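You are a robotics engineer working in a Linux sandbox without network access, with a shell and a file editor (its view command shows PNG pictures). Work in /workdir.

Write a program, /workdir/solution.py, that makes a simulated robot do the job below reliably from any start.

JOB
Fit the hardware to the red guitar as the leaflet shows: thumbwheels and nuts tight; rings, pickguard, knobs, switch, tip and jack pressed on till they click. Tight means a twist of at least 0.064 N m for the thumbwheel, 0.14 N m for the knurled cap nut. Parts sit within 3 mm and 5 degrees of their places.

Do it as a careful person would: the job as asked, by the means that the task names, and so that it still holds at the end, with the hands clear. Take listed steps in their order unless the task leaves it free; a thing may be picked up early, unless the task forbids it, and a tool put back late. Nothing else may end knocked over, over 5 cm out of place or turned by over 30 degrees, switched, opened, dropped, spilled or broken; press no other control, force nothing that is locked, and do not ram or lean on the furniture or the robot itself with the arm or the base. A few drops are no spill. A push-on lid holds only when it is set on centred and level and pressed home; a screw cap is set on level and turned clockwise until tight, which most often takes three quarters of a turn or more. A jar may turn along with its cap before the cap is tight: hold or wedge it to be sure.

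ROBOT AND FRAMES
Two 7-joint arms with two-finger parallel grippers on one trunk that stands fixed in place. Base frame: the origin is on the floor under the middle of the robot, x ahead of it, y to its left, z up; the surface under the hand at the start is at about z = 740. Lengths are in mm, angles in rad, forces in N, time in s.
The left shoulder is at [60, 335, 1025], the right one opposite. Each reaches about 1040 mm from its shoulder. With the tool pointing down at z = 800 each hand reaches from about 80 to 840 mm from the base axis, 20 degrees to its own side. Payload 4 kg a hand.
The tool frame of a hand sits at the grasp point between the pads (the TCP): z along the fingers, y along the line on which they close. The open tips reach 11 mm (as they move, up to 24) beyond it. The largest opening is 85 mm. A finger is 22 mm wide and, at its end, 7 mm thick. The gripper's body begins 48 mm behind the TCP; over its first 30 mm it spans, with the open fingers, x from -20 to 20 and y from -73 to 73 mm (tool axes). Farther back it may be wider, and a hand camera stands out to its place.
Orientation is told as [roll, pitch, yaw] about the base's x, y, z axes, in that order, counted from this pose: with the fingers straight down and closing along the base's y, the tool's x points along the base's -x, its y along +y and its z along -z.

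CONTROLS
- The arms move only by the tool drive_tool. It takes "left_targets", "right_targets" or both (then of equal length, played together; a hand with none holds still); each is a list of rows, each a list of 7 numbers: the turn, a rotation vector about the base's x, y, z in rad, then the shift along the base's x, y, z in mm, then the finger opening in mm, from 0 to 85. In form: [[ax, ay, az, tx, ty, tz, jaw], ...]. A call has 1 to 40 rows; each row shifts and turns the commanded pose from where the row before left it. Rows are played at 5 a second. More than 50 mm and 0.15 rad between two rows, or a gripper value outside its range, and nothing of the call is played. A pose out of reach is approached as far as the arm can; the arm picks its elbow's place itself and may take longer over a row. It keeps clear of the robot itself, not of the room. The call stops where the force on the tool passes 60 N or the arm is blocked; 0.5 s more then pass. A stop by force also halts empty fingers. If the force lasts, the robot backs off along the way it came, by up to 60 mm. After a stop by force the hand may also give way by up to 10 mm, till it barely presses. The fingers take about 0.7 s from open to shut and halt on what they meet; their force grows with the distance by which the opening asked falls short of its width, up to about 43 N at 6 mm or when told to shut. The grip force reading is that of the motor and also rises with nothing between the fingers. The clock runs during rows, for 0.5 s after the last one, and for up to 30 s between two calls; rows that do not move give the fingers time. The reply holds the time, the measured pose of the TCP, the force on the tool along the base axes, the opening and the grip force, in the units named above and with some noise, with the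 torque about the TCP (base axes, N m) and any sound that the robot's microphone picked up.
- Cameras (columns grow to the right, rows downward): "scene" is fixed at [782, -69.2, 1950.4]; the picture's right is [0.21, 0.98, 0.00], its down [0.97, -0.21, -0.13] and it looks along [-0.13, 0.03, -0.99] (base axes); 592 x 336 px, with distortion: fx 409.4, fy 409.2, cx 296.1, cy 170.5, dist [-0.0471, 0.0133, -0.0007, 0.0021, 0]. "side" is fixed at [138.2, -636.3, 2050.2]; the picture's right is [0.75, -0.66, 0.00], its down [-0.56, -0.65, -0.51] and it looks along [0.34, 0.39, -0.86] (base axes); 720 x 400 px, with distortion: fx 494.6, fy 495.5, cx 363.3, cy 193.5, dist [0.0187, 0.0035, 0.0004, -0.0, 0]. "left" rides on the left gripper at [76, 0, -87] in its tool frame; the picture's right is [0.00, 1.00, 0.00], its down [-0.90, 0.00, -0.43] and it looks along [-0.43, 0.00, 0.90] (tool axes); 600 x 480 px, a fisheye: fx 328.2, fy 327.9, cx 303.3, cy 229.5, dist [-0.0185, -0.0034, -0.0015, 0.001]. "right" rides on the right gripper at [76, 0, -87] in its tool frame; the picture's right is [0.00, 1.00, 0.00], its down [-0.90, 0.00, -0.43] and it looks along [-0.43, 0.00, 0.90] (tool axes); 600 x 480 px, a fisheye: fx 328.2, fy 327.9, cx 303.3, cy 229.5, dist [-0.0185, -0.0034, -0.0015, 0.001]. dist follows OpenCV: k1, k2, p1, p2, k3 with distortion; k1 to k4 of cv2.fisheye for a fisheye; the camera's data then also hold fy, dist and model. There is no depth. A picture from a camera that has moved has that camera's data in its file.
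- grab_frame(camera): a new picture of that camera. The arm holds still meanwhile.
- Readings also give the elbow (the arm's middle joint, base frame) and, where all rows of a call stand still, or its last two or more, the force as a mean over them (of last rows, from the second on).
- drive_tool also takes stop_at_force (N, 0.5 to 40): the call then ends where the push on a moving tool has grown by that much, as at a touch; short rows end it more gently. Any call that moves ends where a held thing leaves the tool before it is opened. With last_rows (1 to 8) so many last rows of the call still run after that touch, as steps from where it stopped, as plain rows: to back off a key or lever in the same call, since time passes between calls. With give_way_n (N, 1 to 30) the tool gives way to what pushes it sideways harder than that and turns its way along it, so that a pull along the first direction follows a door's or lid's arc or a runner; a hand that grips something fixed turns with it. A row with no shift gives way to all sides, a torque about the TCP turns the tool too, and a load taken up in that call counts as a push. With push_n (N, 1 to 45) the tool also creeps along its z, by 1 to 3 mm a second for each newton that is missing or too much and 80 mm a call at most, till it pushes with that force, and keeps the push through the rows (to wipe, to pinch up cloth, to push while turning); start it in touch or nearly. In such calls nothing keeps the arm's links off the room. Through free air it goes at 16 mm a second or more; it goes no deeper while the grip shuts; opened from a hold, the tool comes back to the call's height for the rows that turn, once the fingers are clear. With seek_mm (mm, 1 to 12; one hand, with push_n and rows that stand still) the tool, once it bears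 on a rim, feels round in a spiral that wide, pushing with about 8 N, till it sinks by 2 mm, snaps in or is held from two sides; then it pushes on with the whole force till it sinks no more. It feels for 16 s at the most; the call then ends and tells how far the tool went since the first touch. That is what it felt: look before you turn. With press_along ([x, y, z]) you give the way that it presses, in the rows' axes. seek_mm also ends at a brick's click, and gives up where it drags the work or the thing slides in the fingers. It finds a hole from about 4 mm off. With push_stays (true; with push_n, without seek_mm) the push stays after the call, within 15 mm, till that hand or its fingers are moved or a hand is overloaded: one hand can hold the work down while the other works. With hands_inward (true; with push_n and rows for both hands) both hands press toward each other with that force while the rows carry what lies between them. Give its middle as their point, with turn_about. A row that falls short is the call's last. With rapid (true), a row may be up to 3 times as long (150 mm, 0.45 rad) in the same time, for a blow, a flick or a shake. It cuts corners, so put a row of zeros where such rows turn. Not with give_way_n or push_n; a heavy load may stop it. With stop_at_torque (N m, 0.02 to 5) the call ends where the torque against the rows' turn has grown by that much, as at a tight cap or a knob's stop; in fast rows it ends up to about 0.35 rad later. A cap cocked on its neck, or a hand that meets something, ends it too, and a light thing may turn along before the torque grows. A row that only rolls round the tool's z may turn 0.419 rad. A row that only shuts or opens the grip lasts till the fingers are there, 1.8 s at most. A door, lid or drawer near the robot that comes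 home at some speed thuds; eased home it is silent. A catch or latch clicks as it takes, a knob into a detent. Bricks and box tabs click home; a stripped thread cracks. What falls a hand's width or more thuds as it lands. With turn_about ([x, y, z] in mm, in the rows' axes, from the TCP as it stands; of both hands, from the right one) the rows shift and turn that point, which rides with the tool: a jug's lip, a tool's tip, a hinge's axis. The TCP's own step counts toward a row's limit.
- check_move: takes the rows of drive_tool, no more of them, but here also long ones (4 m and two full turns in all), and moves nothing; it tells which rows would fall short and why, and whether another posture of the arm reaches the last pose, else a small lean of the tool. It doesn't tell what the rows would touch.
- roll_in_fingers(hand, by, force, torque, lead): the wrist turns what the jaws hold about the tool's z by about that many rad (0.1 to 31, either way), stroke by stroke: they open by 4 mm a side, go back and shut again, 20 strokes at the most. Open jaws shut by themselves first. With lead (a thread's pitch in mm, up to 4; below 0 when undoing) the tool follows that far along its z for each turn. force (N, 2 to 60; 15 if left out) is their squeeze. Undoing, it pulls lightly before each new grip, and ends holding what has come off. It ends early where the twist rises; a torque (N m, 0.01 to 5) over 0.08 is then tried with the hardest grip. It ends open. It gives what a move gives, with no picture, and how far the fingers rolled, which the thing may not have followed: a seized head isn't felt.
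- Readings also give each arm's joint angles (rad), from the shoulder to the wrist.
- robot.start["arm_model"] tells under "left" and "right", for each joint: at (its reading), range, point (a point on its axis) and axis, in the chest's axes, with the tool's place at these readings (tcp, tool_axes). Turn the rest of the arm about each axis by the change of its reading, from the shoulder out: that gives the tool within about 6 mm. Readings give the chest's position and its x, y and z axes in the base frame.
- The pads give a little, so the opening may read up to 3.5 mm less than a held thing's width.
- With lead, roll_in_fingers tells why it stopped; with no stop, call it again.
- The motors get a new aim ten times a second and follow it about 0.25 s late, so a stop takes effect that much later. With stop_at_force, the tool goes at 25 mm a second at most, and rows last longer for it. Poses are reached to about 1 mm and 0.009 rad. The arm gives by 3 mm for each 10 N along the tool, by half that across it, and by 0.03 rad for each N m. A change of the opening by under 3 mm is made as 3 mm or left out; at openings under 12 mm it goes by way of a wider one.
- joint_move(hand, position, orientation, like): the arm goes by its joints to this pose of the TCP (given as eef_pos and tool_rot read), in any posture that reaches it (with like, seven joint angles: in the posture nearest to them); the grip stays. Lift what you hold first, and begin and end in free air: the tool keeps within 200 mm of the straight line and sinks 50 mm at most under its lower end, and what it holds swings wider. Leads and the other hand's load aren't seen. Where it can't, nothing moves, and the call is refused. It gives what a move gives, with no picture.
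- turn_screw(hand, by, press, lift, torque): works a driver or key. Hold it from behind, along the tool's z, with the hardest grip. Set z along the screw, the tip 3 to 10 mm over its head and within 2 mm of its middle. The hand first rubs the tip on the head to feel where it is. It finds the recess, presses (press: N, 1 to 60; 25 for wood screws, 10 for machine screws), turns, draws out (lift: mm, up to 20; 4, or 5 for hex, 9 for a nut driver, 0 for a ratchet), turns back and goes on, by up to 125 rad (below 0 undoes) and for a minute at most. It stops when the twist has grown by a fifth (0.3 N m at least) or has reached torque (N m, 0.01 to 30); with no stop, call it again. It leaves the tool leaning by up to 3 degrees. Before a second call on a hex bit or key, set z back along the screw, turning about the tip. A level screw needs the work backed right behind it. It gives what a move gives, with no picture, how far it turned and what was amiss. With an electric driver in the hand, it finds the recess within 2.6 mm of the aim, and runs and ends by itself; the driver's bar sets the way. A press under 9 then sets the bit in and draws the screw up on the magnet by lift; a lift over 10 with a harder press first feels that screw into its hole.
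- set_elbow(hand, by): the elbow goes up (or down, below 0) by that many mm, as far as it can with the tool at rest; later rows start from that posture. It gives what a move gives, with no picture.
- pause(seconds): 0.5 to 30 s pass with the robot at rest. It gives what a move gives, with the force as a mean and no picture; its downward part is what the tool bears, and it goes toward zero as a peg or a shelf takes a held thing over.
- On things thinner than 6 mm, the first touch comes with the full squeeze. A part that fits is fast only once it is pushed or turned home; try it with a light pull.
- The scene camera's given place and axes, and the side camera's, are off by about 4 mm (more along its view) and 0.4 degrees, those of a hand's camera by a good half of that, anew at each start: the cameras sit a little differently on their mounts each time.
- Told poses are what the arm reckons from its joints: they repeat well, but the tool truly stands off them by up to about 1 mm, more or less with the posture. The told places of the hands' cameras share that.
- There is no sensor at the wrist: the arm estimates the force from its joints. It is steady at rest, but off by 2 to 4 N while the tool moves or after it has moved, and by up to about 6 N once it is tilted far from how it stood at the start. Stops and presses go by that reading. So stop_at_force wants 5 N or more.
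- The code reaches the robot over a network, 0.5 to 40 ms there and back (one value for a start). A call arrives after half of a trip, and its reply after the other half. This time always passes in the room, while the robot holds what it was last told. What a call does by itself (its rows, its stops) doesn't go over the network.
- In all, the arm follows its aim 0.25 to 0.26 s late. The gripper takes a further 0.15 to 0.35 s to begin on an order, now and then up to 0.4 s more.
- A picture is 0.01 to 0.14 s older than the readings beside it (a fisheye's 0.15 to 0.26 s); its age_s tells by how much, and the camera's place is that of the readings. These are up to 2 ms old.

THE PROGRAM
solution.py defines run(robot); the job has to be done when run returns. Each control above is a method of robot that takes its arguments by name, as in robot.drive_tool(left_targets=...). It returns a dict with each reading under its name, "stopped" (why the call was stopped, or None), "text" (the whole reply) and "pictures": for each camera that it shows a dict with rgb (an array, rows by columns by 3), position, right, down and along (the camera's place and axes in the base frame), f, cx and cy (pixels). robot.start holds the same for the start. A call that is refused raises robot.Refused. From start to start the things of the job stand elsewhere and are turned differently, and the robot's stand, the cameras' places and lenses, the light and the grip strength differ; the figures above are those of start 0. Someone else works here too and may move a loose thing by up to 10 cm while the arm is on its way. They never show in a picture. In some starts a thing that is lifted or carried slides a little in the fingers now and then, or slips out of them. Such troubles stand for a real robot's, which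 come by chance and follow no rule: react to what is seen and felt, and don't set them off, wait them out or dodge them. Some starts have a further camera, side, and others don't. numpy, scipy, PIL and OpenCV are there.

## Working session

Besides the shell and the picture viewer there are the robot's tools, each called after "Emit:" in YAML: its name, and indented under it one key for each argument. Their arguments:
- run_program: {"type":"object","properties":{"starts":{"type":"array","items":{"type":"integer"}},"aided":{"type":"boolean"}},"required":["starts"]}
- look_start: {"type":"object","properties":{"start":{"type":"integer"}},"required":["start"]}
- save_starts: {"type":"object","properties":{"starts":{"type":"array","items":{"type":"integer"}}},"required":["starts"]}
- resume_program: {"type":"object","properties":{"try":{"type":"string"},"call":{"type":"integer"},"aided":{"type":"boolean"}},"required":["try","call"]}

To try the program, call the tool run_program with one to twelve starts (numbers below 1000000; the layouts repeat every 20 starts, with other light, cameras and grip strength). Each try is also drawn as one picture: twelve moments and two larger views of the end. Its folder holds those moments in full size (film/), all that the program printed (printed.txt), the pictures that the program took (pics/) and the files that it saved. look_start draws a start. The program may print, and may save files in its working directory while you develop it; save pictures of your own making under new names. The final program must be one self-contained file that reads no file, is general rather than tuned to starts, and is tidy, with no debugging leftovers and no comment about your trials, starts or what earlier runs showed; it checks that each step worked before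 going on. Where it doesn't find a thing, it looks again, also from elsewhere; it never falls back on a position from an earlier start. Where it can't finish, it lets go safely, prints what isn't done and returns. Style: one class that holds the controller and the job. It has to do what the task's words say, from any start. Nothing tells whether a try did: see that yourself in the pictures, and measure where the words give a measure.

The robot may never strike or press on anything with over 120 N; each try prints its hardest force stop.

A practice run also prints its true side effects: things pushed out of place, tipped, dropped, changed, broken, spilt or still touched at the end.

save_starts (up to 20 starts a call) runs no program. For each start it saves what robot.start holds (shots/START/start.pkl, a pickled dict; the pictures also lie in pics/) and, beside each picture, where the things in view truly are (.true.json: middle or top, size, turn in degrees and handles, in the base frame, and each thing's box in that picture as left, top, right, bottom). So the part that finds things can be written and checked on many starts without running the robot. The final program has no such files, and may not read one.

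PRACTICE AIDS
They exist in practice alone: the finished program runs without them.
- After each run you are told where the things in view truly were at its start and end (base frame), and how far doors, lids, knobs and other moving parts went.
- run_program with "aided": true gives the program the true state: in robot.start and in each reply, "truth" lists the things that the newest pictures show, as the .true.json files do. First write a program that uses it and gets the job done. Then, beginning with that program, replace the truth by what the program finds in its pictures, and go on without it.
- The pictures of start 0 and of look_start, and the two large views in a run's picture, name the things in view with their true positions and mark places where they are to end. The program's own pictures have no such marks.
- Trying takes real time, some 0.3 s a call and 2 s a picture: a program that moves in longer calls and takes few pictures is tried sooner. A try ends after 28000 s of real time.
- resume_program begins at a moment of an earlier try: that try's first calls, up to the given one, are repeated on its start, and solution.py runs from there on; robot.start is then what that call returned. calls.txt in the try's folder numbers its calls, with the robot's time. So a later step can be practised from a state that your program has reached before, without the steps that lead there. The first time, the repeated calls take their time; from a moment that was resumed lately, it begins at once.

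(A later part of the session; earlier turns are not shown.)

```bash
cd /workdir && sed -n 1,520p solution.py
```

```text
"""Fits the hardware to the red guitar, step by step as its leaflet shows.

Lengths are in mm and angles in rad; poses are 4 x 4 matrices in the base frame.
Every thing is a small model of prisms whose edges are fitted to the hand cameras' pictures.
"""
from contextlib import suppress
from functools import lru_cache
from itertools import product
from types import SimpleNamespace

import cv2
import numpy as np
from scipy.spatial.transform import Rotation

PI = np.pi
UP = np.array([0.0, 0.0, 1.0])
POINTING_DOWN = np.diag([-1.0, 1.0, -1.0])
SIDE = {"left": 1, "right": -1}


# Poses

def turn(vector):
    return cv2.Rodrigues(np.asarray(vector, float))[0]


def turn_of(matrix):
    return Rotation.from_matrix(matrix[:3, :3]).as_rotvec()


def frame(place=(0, 0, 0), axes=None):
    pose = np.eye(4)
    pose[:3, 3] = place
    if axes is not None:
        pose[:3, :3] = axes
    return pose


def level(x, y, z, yaw=0.0):
    return frame((x, y, z), turn((0, 0, yaw)))


def inverse(pose):
    return frame(-pose[:3, :3].T @ pose[:3, 3], pose[:3, :3].T)


def carry(pose, points):
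    return np.asarray(points, float) @ pose[:3, :3].T + pose[:3, 3]


def shifted(pose, by):
    return frame(pose[:3, 3] + by, pose[:3, :3])


def length(vector):
    return float(np.linalg.norm(vector))


def farthest(points, others):
    return float(np.linalg.norm(points - others, axis=1).max())


def unit(vectors):
    return vectors / np.maximum(np.linalg.norm(vectors, axis=-1, keepdims=True), 1e-9)


def wrap(angle):
    return (angle + PI) % (2 * PI) - PI


def yaw_of(pose):
    return np.arctan2(pose[1, 0] - pose[0, 1], pose[0, 0] + pose[1, 1])


def tilt_of(pose):
    return float(np.arccos(np.clip(pose[2, 2], -1, 1)))


def tool(place, yaw=0.0, pitch=0.0):
    """A hand's pose with a level closing line; a positive pitch points the fingers away from its camera."""
    return frame(place, turn((0, 0, yaw)) @ turn((0, -pitch, 0)) @ POINTING_DOWN)


def least_turn(start, end):
    """The smallest turn, as a vector, that takes one direction to another."""
    axis = np.cross(start, end)
    return unit(axis) * np.arctan2(length(axis), np.dot(start, end))


# Models

def circle(diameter, x=0.0, y=0.0, corners=24):
    angles = np.arange(corners) * 2 * PI / corners
    return np.c_[x + diameter / 2 * np.cos(angles), y + diameter / 2 * np.sin(angles)]


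def rounded(corners, radii):
    """A convex outline, counterclockwise, with its corners rounded."""
    corners = np.array(corners, float)
    points = []
    for i, radius in enumerate(np.broadcast_to(radii, len(corners))):
        before, after = unit(corners[i] - corners[i - 1]), unit(corners[(i + 1) % len(corners)] - corners[i])
        bend = np.arccos(before @ after)
        centre = corners[i] + unit(after - before) * radius / np.cos(bend / 2)
        steps = 1 if radius == 0 else 3 if radius < 4 else 6
        angles = np.arctan2(-before[0], before[1]) + np.linspace(0, bend, steps)
        points += list(centre + radius * np.c_[np.cos(angles), np.sin(angles)])
    return np.array(points)


def oblong(wide, long, x=0.0, y=0.0, radii=0.0):
    return rounded(np.array([(1, -1), (1, 1), (-1, 1), (-1, -1)]) * (wide / 2, long / 2) + (x, y), radii)


def prism(outline, low, high, paint=None, bevel=(0, 0), hole=None, at=None):
    """A convex solid along z, its low and high edges rounded by bevel, perhaps with a hole through it."""
    at = np.eye(4) if at is None else at
    way = unit(np.roll(outline, -1, 0) - outline)
    sides = np.c_[way[:, 1], -way[:, 0], np.zeros(len(way))]
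    normals = np.vstack([sides, UP, -UP]) @ at[:3, :3].T
    offsets = np.r_[np.sum(sides[:, :2] * outline, 1), high, -low] + normals @ at[:3, 3]
    corners = carry(at, np.vstack([np.c_[outline, np.full(len(outline), z)] for z in (low, high)]))
    middle = (corners.min(0) + corners.max(0)) / 2
    return SimpleNamespace(
        outline=outline, low=low, high=high, paint=paint, bevel=bevel, at=at, sides=sides, normals=normals,
        offsets=offsets, corners=corners, middle=middle, radius=np.linalg.norm(corners - middle, axis=1).max(),
        hole=None if hole is None else prism(hole, low - 1, high + 1, at=at))


def hull_of(points):
    """The outline of some points, seen from above."""
    return cv2.convexHull(np.asarray(points)[:, :2].astype(np.float32))[:, 0]


def along_outline(outline, spacing):
    """Evenly spread points on an outline, with the number of the side that each lies on."""
    sides = np.roll(outline, -1, 0) - outline
    ends = np.r_[0, np.cumsum(np.linalg.norm(sides, axis=1))]
    count = max(10, round(ends[-1] / spacing))
    way = (np.arange(count) + 0.5) * ends[-1] / count
    side = np.searchsorted(ends, way) - 1
    return outline[side] + sides[side] * ((way - ends[side]) / np.diff(ends)[side])[:, None], side


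def edge_points(solid, spacing, outward=1):
    """Rows of place, direction, the two faces' normals, sharpness and bevel for points on a prism's edges."""
    rows = []
    sides = solid.sides * outward
    points, side = along_outline(solid.outline, spacing)
    for z, face, bevel in zip((solid.low, solid.high), (-UP, UP), solid.bevel):
        rows += [np.r_[p, z, -sides[i, 1], sides[i, 0], 0, sides[i], face, bevel < 2, bevel]
                 for p, i in zip(points, side)]
    low, high = solid.low + solid.bevel[0], solid.high - solid.bevel[1]
    count = round((high - low) / spacing)
    for z in low + (np.arange(count) + 0.5) * (high - low) / max(count, 1):
        rows += [np.r_[p, z, UP, sides[i], sides[i - 1], sides[i] @ sides[i - 1] < 0.3, 0]
                 for i, p in enumerate(solid.outline)]
    return moved_edges(np.array(rows), solid.at)


def moved_edges(rows, pose):
    directions = (rows[:, 3:12].reshape(-1, 3) @ pose[:3, :3].T).reshape(-1, 9)
    return np.c_[carry(pose, rows[:, :3]), directions, rows[:, 12:]]


def model(solids, marks=(), spacing=2.0):
    """Solids and flat marks (outline, height, facing, paint) with points on all their edges."""
    rows = [edge_points(s, spacing) for s in solids] + [edge_points(s.hole, spacing, -1) for s in solids if s.hole]
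    skin = np.vstack([s.corners for s in solids] + [edge_points(s, 2 * spacing)[:, :3] for s in solids])
    for outline, z, facing, _ in marks:
        points, side = along_outline(outline, spacing)
        way = unit(np.roll(outline, -1, 0) - outline)
        rows.append(np.array([np.r_[p, z, way[i], 0, facing * UP, facing * UP, 1, 0]
                              for p, i in zip(points, side)]))
    return bounded(solids, [prism(o, z - 0.1, z + 0.1, paint) for o, z, _, paint in marks if paint],
                   np.vstack(rows), skin)


def bounded(solids, marks, edges, skin):
    low, high = edges[:, :3].min(0), edges[:, :3].max(0)
    return SimpleNamespace(solids=solids, marks=marks, edges=edges, skin=skin, middle=(low + high) / 2,
                           radius=farthest(skin, (low + high) / 2),
                           long=np.eye(3)[int((high - low) @ (1, -1, 0) < 5)])


def joined(placed):
    """One model made of several, each given with its pose."""
    def moved(solid, pose):
        return prism(solid.outline, solid.low, solid.high, solid.paint, solid.bevel,
                     solid.hole and solid.hole.outline, pose @ solid.at)

    return bounded([moved(s, pose) for shape, pose in placed for s in shape.solids], [],
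                   np.vstack([moved_edges(shape.edges, pose) for shape, pose in placed]),
                   np.vstack([carry(pose, shape.skin) for shape, pose in placed]))


def above(shape, z):
    """A model without the edges that are sunk below a height."""
    return bounded(shape.solids, shape.marks, shape.edges[shape.edges[:, 2] > z], shape.skin)


def span(solid, eye, rays):
    """How far along each ray it enters and leaves a convex solid."""
    rate = rays @ solid.normals.T
    far = (solid.offsets - solid.normals @ eye) / np.where(np.abs(rate) < 1e-9, 1e-9, rate)
    return np.where(rate < -1e-9, far, -np.inf).max(1), np.where(rate < -1e-9, np.inf, far).min(1)


def cast(solids, eye, rays):
    """For rays from an eye, the distance to the first solid met and that solid's number (-1 for none)."""
    depth, which = np.full(len(rays), np.inf), np.full(len(rays), -1)
    for number, solid in enumerate(solids):
        to = solid.middle - eye
        near = np.flatnonzero(to @ to - (rays @ to) ** 2 < solid.radius ** 2)
        if len(near):
            enter, leave = span(solid, eye, rays[near])
            if solid.hole:
                first, last = span(solid.hole, eye, rays[near])
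                enter = np.where((first <= enter) & (last > enter), last, enter)
            hit = (enter < leave - 0.05) & (enter > 0) & (enter < depth[near])
            depth[near[hit]], which[near[hit]] = enter[hit], number
    return depth, which


# Pictures

def project(view, points):
    """The pixels at which a hand's fisheye camera shows some points."""
    x, y, z = carry(view.into, points).T
    off = np.hypot(x, y)
    angle = np.arctan2(off, z)
    scale = angle * np.polyval(view.lens, angle ** 2) / np.maximum(off, 1e-9)
    return np.c_[x * scale, y * scale] * view.focal + view.centre


def rays_of(view, pixels):
    """Directions in the base frame of a hand camera's pixels."""
    flat = (np.asarray(pixels, float) - view.centre) / view.focal
    off = np.maximum(np.linalg.norm(flat, axis=1), 1e-9)
    angle = off
    for _ in range(5):
        angle = off / np.polyval(view.lens, angle ** 2)
    return np.c_[flat * (np.sin(angle) / off)[:, None], np.cos(angle)] @ view.pose[:3, :3].T


def sample(image, pixels, smooth=True):
    """An image's values at an array of pixels; nought outside it."""
    flat = np.clip(pixels, -1e4, 1e4).astype(np.float32).reshape(-1, 2)
    padded = np.vstack([flat, np.zeros((-len(flat) % 256 or 256, 2), np.float32)]).reshape(-1, 256, 2)
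    values = cv2.remap(image, padded, None, cv2.INTER_LINEAR if smooth else cv2.INTER_NEAREST)
    return values.reshape(-1, *image.shape[2:])[:len(flat)].reshape(*pixels.shape[:-1], *image.shape[2:])


def make_view(picture):
    """A hand camera's picture with its lens, placed where the robot tells that the camera is."""
    pose = frame(picture["position"], Rotation.from_matrix(
        np.array([picture["right"], picture["down"], picture["along"]]).T).as_matrix())
    view = SimpleNamespace(
        told=pose, image=cv2.GaussianBlur(picture["rgb"].astype(np.float32), (0, 0), 0.6),
        lens=np.r_[1, picture["dist"]][::-1], focal=np.array([picture["f"], picture["fy"]]),
        centre=np.array([picture["cx"], picture["cy"]]), clear=np.ones(picture["rgb"].shape[:2], np.uint8))
    place_view(view, pose)
    return view


def place_view(view, pose):
    view.pose, view.into = pose, inverse(pose)


def visible_edges(shape, pose, view, others=()):
    """The numbers and places of a model's edge points that a view can show, and which lie on a contour."""
    eye = carry(inverse(pose), view.pose[:3, 3])
    rows = shape.edges
    to_eye = eye - rows[:, :3]
    first, second = np.sum(rows[:, 6:9] * to_eye, 1), np.sum(rows[:, 9:12] * to_eye, 1)
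    contour = (first > 0) != (second > 0)
    index = np.flatnonzero(contour | ((first > 0) & (rows[:, 12] > 0)))
    far = np.linalg.norm(to_eye[index], axis=1)
    rays = -to_eye[index] / far[:, None]
    free = cast(shape.solids, eye, rays)[0] > far - 0.7
    for other, at in others:
        into = inverse(at) @ pose
        free &= cast(other.solids, carry(into, eye), rays @ into[:3, :3].T)[0] > far - 0.7
    index = index[free]
    rows, contour = rows[index], contour[index]
    shares = np.where(contour[:, None], np.abs(np.c_[second[index], first[index]]), 1)
    bulge = unit(shares[:, :1] * rows[:, 6:9] + shares[:, 1:] * rows[:, 9:12]) - rows[:, 6:9] - rows[:, 9:12]
    return index, carry(pose, rows[:, :3] + rows[:, 13:] * bulge), contour


def seek_edges(shape, pose, view, reach, others=()):
    """Looks across each visible model edge, up to reach pixels, for the picture's edge."""
    index, points, contour = visible_edges(shape, pose, view, others)
    pixels = project(view, points)
    moves = np.stack([project(view, points + 0.1 * axis) - pixels for axis in np.eye(3)], -1) / 0.1
    way = np.einsum("nij,nj->ni", moves, shape.edges[index, 3:6] @ pose[:3, :3].T)
    across = unit(way)[:, ::-1] * (1, -1)
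    outward = np.einsum("nij,nj->ni", moves, (shape.edges[index, 6:9] + shape.edges[index, 9:12]) @ pose[:3, :3].T)
    across *= np.where(np.sum(across * outward, 1) < 0, 1, -1)[:, None]
    steps = np.arange(-reach - 1.5, reach + 1.6, 0.5)
    lines = pixels[:, None] + across[:, None] * steps[:, None]
    keep = sample(view.clear, pixels, False) > 0
    colours = sample(view.image, lines[keep])
    change = np.linalg.norm(colours[:, 4:] - colours[:, :-4], axis=2)
    clear = sample(view.clear, lines[keep], False)
    before, here, after = change[:, :-2], change[:, 1:-1], change[:, 2:]
    peak = (here >= before) & (here > after) & (here > 7) & (clear[:, 3:-3] > 0)
    merit = peak * here / (here + 25)
    outside = np.maximum.accumulate(peak * np.clip(here / 20 - 0.5, 0, 1), axis=1)
    merit[:, 1:] *= 1 - 0.6 * outside[:, :-1] * contour[keep, None]
    merit *= np.exp(-0.7 * (steps[3:-3] / reach) ** 2)
    rows, best = np.arange(len(merit)), merit.argmax(1)
    before, here, after = before[rows, best], here[rows, best], after[rows, best]
    offset = steps[3:-3][best] + 0.25 * np.clip((before - after) / np.minimum(before - 2 * here + after, -1e-6), -1, 1)
    mark = np.all(shape.edges[index, 6:9] == shape.edges[index, 9:12], 1)
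    trust = np.where(mark & (reach > 3) & bool(shape.marks), 0.05, 1)
    return SimpleNamespace(
        index=index[keep], contour=contour[keep], points=points[keep], pixels=pixels[keep], across=across[keep],
        slope=np.einsum("ni,nij->nj", across[keep], moves[keep]), offset=offset,
        found=peak[rows, best] * here ** 2 / (here ** 2 + 22 ** 2),
        mark=mark[keep], worth=(np.where(contour | (shape.edges[index, 13] == 0), 1, 0.25) * trust)[keep])


def fit(shape, pose, views, spread, reaches=(6, 4, 3, 2, 2), others=(), expected=None):
    """Moves a model till its edges lie on the pictures' edges.

    spread says how far the pose may lie from the expected one: three turns and three shifts along the
    base's axes, or their 6 x 6 covariance. Returns the pose and the share of the edges that were found."""
    expected = pose if expected is None else expected
    spread = np.asarray(spread, float)
    firmness = np.linalg.inv(spread) if spread.ndim == 2 else np.diag(spread ** -2.0)
    share = 0.0
    for reach in reaches:
        sought = [seek_edges(shape, pose, view, reach, others) for view in views]
        points, slope, offset, found, worth = (np.concatenate([getattr(edges, name) for edges in sought])
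                                               for name in ("points", "slope", "offset", "found", "worth"))
        if len(points) < 8:
            return pose, 0.0
        middle = carry(pose, shape.middle)
        rate = np.c_[np.cross(points - middle, slope), slope]
        astray = np.r_[turn_of(pose @ inverse(expected)), middle - carry(expected, shape.middle)]
        step = np.zeros(6)
        for width in (reach, reach / 2, reach / 3, reach / 3):
            trust = 0.5 * found * worth / (1 + ((offset - rate @ step) / width) ** 2) ** 2
            step = np.linalg.solve(rate.T @ (rate * trust[:, None]) + firmness,
                                   rate.T @ (trust * offset) - firmness @ astray)
        pose = frame(middle + step[3:], turn(step[:3])) @ frame(-middle) @ pose
        share = float(np.average(found * np.exp(-0.5 * ((offset - rate @ step) / 0.8) ** 2), weights=worth))
    return pose, share


# The things of the job. A part's frame stands in the middle of its underside. The guitar's lies on its top,
# with x toward the tail and y toward the long horn.

TABLE = 740.0
BOARD = 8.0
BODY = 44.0
HOLLOW = 18.0


def disc(diameter, low, high, paint, bevel=(0, 0), x=0.0, y=0.0):
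    return prism(circle(diameter, x, y, 24 if diameter > 8 else 12), low, high, paint, bevel)


def dot(diameter, z, paint, x=0.0, y=0.0, facing=1):
    return circle(diameter, x, y, 12), z, facing, paint


def pickup_model(wide, paint, rows):
    return model([prism(oblong(wide - 0.4, 69.5, radii=1.5), 0, 30, paint, (1.2, 1.2))],
                 [dot(4.8, 30.2, "steel", x, 10.2 * (i - 2.5)) for x in rows for i in range(6)], 2.5)


def bores(diameter, top, places):
    return [dot(diameter, z, "bore", 0, y, facing) for y in places for z, facing in ((top, 1), (0, -1))]


SHAPES = {
    "thumbwheel": model([disc(17.8, 0, 8, "steel", (0.8, 0.8))], bores(5.4, 8, [0]), 1.5),
    "saddle bridge": model(
        [prism(oblong(13.6, 89.6), 0, 10.4, "gold")]
        + [prism(oblong(6, 8, 0, 10 * (i - 2.5)), 10.4, 13.6, "steel", (0, 0.7)) for i in range(6)],
        bores(5.9, 10.4, (-37, 37))),
    "tailpiece bar": model(
        [prism(oblong(18.8, 105.6), 0, 12, "gold"), prism(oblong(17, 57, radii=1.5), 12, 16.5, "gold", (0, 1.5))],
        bores(7.1, 12, (-41, 41))),
    "cap nut": model([disc(20.8, 0, 14, "gold", (0.5, 1.2))], [dot(6.5, 0, "bore", facing=-1)], 1.5),
    "twin-coil pickup": pickup_model(38, "black", (-9, 9)),
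    "slim pickup": pickup_model(18, "cream", (0,)),
    "covered pickup": pickup_model(38, "gold", (-9, 9)),
    "pickup ring": model(
        [prism(oblong(47, 90, radii=1), 0, 7.5, "cream", hole=oblong(39.4, 71.5))],
        [dot(3.9, 7.5, "gold", x, y) for x in (-18.2, 18.2) for y in (-40.7, 40.7)], 2.5),
    "pickguard": model(
        [prism(rounded([(-51.2, 17), (-59.2, -11.8), (-41.2, -32.6), (30, -32.6), (56.1, -6), (56.2, 17)],
                       (2, 5, 12, 15, 5, 2)), 9, 11.5, "cream")]
        + [disc(d, 0, 9, "black", x=x, y=y) for d, x, y in ((11.3, -36.5, 0), (11.3, 36.5, 0), (9, 0, -22))],
        [dot(6, 11.5, "gold", x) for x in (-36.5, 36.5)], 2.5),
    "control plate": model(
        [prism(oblong(149.4, 31.6, radii=(15.7, 15.7, 7.4, 7.4)), 14, 17, "gold")]
        + [disc(d, low, high, paint, x=x) for x in (-50, 0, 50)
           for d, low, high, paint in ((23, 0, 14, "mirror"), (12.3, 17, 20, "steel"), (6, 20, 32.5, "steel"))],
        spacing=2.5),
    "control knob": model([disc(21.6, 0, 17, "black", (0.5, 1.5))],
                          [dot(14, 17.3, "gold"), dot(6.5, 0, "bore", facing=-1)], 1.5),
    "jack": model([disc(18.4, 0, 16, "mirror"), disc(29.8, 16, 18.3, "gold"), disc(16.8, 18.3, 27.4, "gold")],
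                  [dot(5.8, 27.4, "bore")], 1.5),
    "switch": model([disc(20.4, 0, 16, "mirror"), disc(33.9, 16, 19, "cream"), disc(15.6, 19, 28, "gold"),
                     disc(4, 28, 39, "steel", (0, 0.7))], spacing=1.5),
    "switch tip": model([disc(12.6, 0, 20, "orange", (0.3, 3.5))], [dot(4.6, 0, "bore", facing=-1)], 1.2),
}


def grip(width, across, low, high, x=0.0, y=0.0, keep=(0, 0, 0, -1)):
    """Faces to hold a part by, across one of its axes or round (None); they reach from low to high.

    The pads keep to the points p of the part's frame where p @ keep[:3] is over keep[3]."""
    patch = np.linspace((x, y, low), (x, y, high), 9)
    if across == 2:
        patch = patch.mean(0) + np.linspace((-7, 0, 0), (7, 0, 0), 9)
    if across is not None:
        patch = np.vstack([patch + along * np.eye(3)[int(across != 1)] for along in (-7, 0, 7)])
    return SimpleNamespace(width=width, across=across, patch=patch, middle=patch.mean(0), keep=np.array(keep))


def kind(repeats, leans, tips, *grips):
    """repeats is the turn after which a part looks the same; leans are the tilts at which it can be set down
    where it can't be set upright, the most useful first.

    It is fitted with the first of its grips, the fingertips as high above its underside as tips says."""
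    leans = (0, *leans)
    return SimpleNamespace(repeats=repeats, leans=leans, lies=[lean for lean in leans if lean != ON_END], tips=tips,
                           grips=grips)


ON_END = 1.2  # a long part that is let go of at this tilt falls onto its underside
ANY_WAY = (PI / 2, PI)
BY_ENDS = grip(69.5, 1, 2, 28)
TWO_FACED = "thumbwheel"  # looks the same upside down, but then slides past the thread of its post
KINDS = {
    "thumbwheel": kind(0, ANY_WAY, 1.7, grip(17.8, None, 0.5, 7.5)),
    "saddle bridge": kind(PI, (ON_END, PI / 2, 2.42, PI), 2.5, *(grip(13.6, 0, 0, 10.4, y=y) for y in (0, -27, 27)),
                          *(grip(10.4, 2, 0, 10.4, y=37 * end, keep=(0, end, 0, 30)) for end in (-1, 1))),
    "tailpiece bar": kind(PI, (ON_END, *ANY_WAY), 2.5, *(grip(18.8, 0, 0, 12, y=y) for y in (0, -30, 30)),
                          *(grip(12, 2, 0, 12, y=45 * end, keep=(0, end, 0, 30)) for end in (-1, 1))),
    "cap nut": kind(0, ANY_WAY, 6.5, grip(20.8, None, 0.5, 13)),
    "twin-coil pickup": kind(PI, ANY_WAY, 20.5, grip(37.6, 0, 10, 29), BY_ENDS),
    "slim pickup": kind(PI, ANY_WAY, 20.5, grip(17.6, 0, 10, 29), BY_ENDS),
    "covered pickup": kind(PI, ANY_WAY, 20.5, grip(37.6, 0, 10, 29), BY_ENDS),
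    "pickup ring": kind(PI, (ON_END, PI), 1.7, grip(47, 0, 0, 7.5),
                        *(grip(3.8, 0, 0, 7.5, x=x) for x in (-21.6, 21.6)),
                        *(grip(47, 0, 0, 7.5, y=y) for y in (-32, 32))),
    "pickguard": kind(2 * PI, (ON_END, PI), 5, grip(49.6, 1, 9, 11.5, y=-7.8),
                      *(grip(11.3, None, 0, 8, x=x, keep=(0, 0, -1, -8.2)) for x in (-36.5, 36.5))),
    "control plate": kind(2 * PI, (1.27, 2.3, PI, ON_END), 12, grip(31.6, 1, 14, 17),
                          grip(6, None, 23, 32, keep=(0, 0, 1, 23)), grip(23, None, 0, 13, keep=(0, 0, -1, -13)),
                          *(grip(3, 2, 14, 17, x=68 * end, keep=(end, 0, 0, 62.5)) for end in (-1, 1))),
    "control knob": kind(0, ANY_WAY, 5, grip(21.6, None, 0.5, 15.5)),
    "jack": kind(0, (1.23, 2.19, PI), 19.7, grip(16.8, None, 19, 27.4, keep=(0, 0, 1, 19.3)),
                 grip(29.8, None, 16, 18.3)),
    "switch": kind(0, (1.17, 2.21), 20.4, grip(15.6, None, 20, 28, keep=(0, 0, 1, 20)), grip(33.9, None, 16, 19)),
    "switch tip": kind(0, ANY_WAY, 6, grip(12.6, None, 3, 17)),
}


def fitting(entry, rest, torque=0.0, click=None):
    """How a part goes on: it engages at entry and comes to rest at rest, both above its seat.

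    Then it is screwed down to a torque, or pressed till it clicks; click is the opening at which the
    fingertips can press on it from above."""
    return SimpleNamespace(entry=entry, rest=rest, torque=torque, click=click)


FITS = {
    "thumbwheel": fitting(22.8, 2.8, torque=0.14),
    "saddle bridge": fitting(14.8, 0),
    "tailpiece bar": fitting(20, 0),
    "cap nut": fitting(8, 6.2, torque=0.22),
    "twin-coil pickup": fitting(18, 0),
    "slim pickup": fitting(18, 0),
    "covered pickup": fitting(18, 0),
    "pickup ring": fitting(12, 0.3, click=41),
    "pickguard": fitting(6, 1.3, click=0),
    "control plate": fitting(14, 2),
    "control knob": fitting(10.5, 1, click=0),
    "jack": fitting(16, 1.2, click=0),
    "switch": fitting(16, 1.2, click=17),
    "switch tip": fitting(11, 1, click=0),
}
PITCH = 1.0


def step(name, x, y, z, on=None):
    """A part's seat on the guitar, or on a part that was fitted before it."""
    return SimpleNamespace(name=name, seat=level(x, y, z), on=on)


STEPS = [
    step("thumbwheel", 70, 37, 0), step("thumbwheel", 70, -37, 0),
    step("saddle bridge", 70, 0, 8),
    step("tailpiece bar", 116, 0, 0),
    step("cap nut", 116, 41, 12), step("cap nut", 116, -41, 12),
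    step("covered pickup", -90, 0, -18), step("slim pickup", -35, 0, -18), step("twin-coil pickup", 20, 0, -18),
    step("pickup ring", -90, 0, 0), step("pickup ring", 20, 0, 0),
    step("pickguard", -72.5, -77, 0),
    step("control plate", 88, -111, -14),
    *(step("control knob", x, 0, 22, "control plate") for x in (-50, 0, 50)),
    step("jack", 170, -40, -16), step("switch", -130, 92, -16),
    step("switch tip", 0, 0, 28, "switch"),
]

CAVITIES = {
    "covered pickup": oblong(39.2, 71.2, -90, 0, 1.9),
    "slim pickup": oblong(19.2, 71.2, -35, 0, 1.9),
    "twin-coil pickup": oblong(39.2, 71.2, 20, 0, 1.9),
    "control plate": oblong(125.1, 25.2, 88, -111, (12.5, 12.5, 6.2, 6.2)),
    "switch": oblong(21.6, 21.6, -130, 92, (10.7, 10.7, 5.2, 5.2)),
    "jack": oblong(19.6, 19.6, 170, -40, (9.7, 9.7, 5.2, 5.2)),
}
NECK_POCKET = oblong(58, 62, -144, 0)
```

```bash
cd /workdir && ls runs | tail -5; ls runs/$(ls runs | tail -30 | head -1)
```

```text
040_start222
040_start223
041_start213
041_start214
041_start216
calls.txt
dbg.txt
film
film.png
pics
printed.txt
solution.py
state139.pkl
state187.pkl
state42.pkl
state678.pkl
state78.pkl
static.pkl
views.pkl
```

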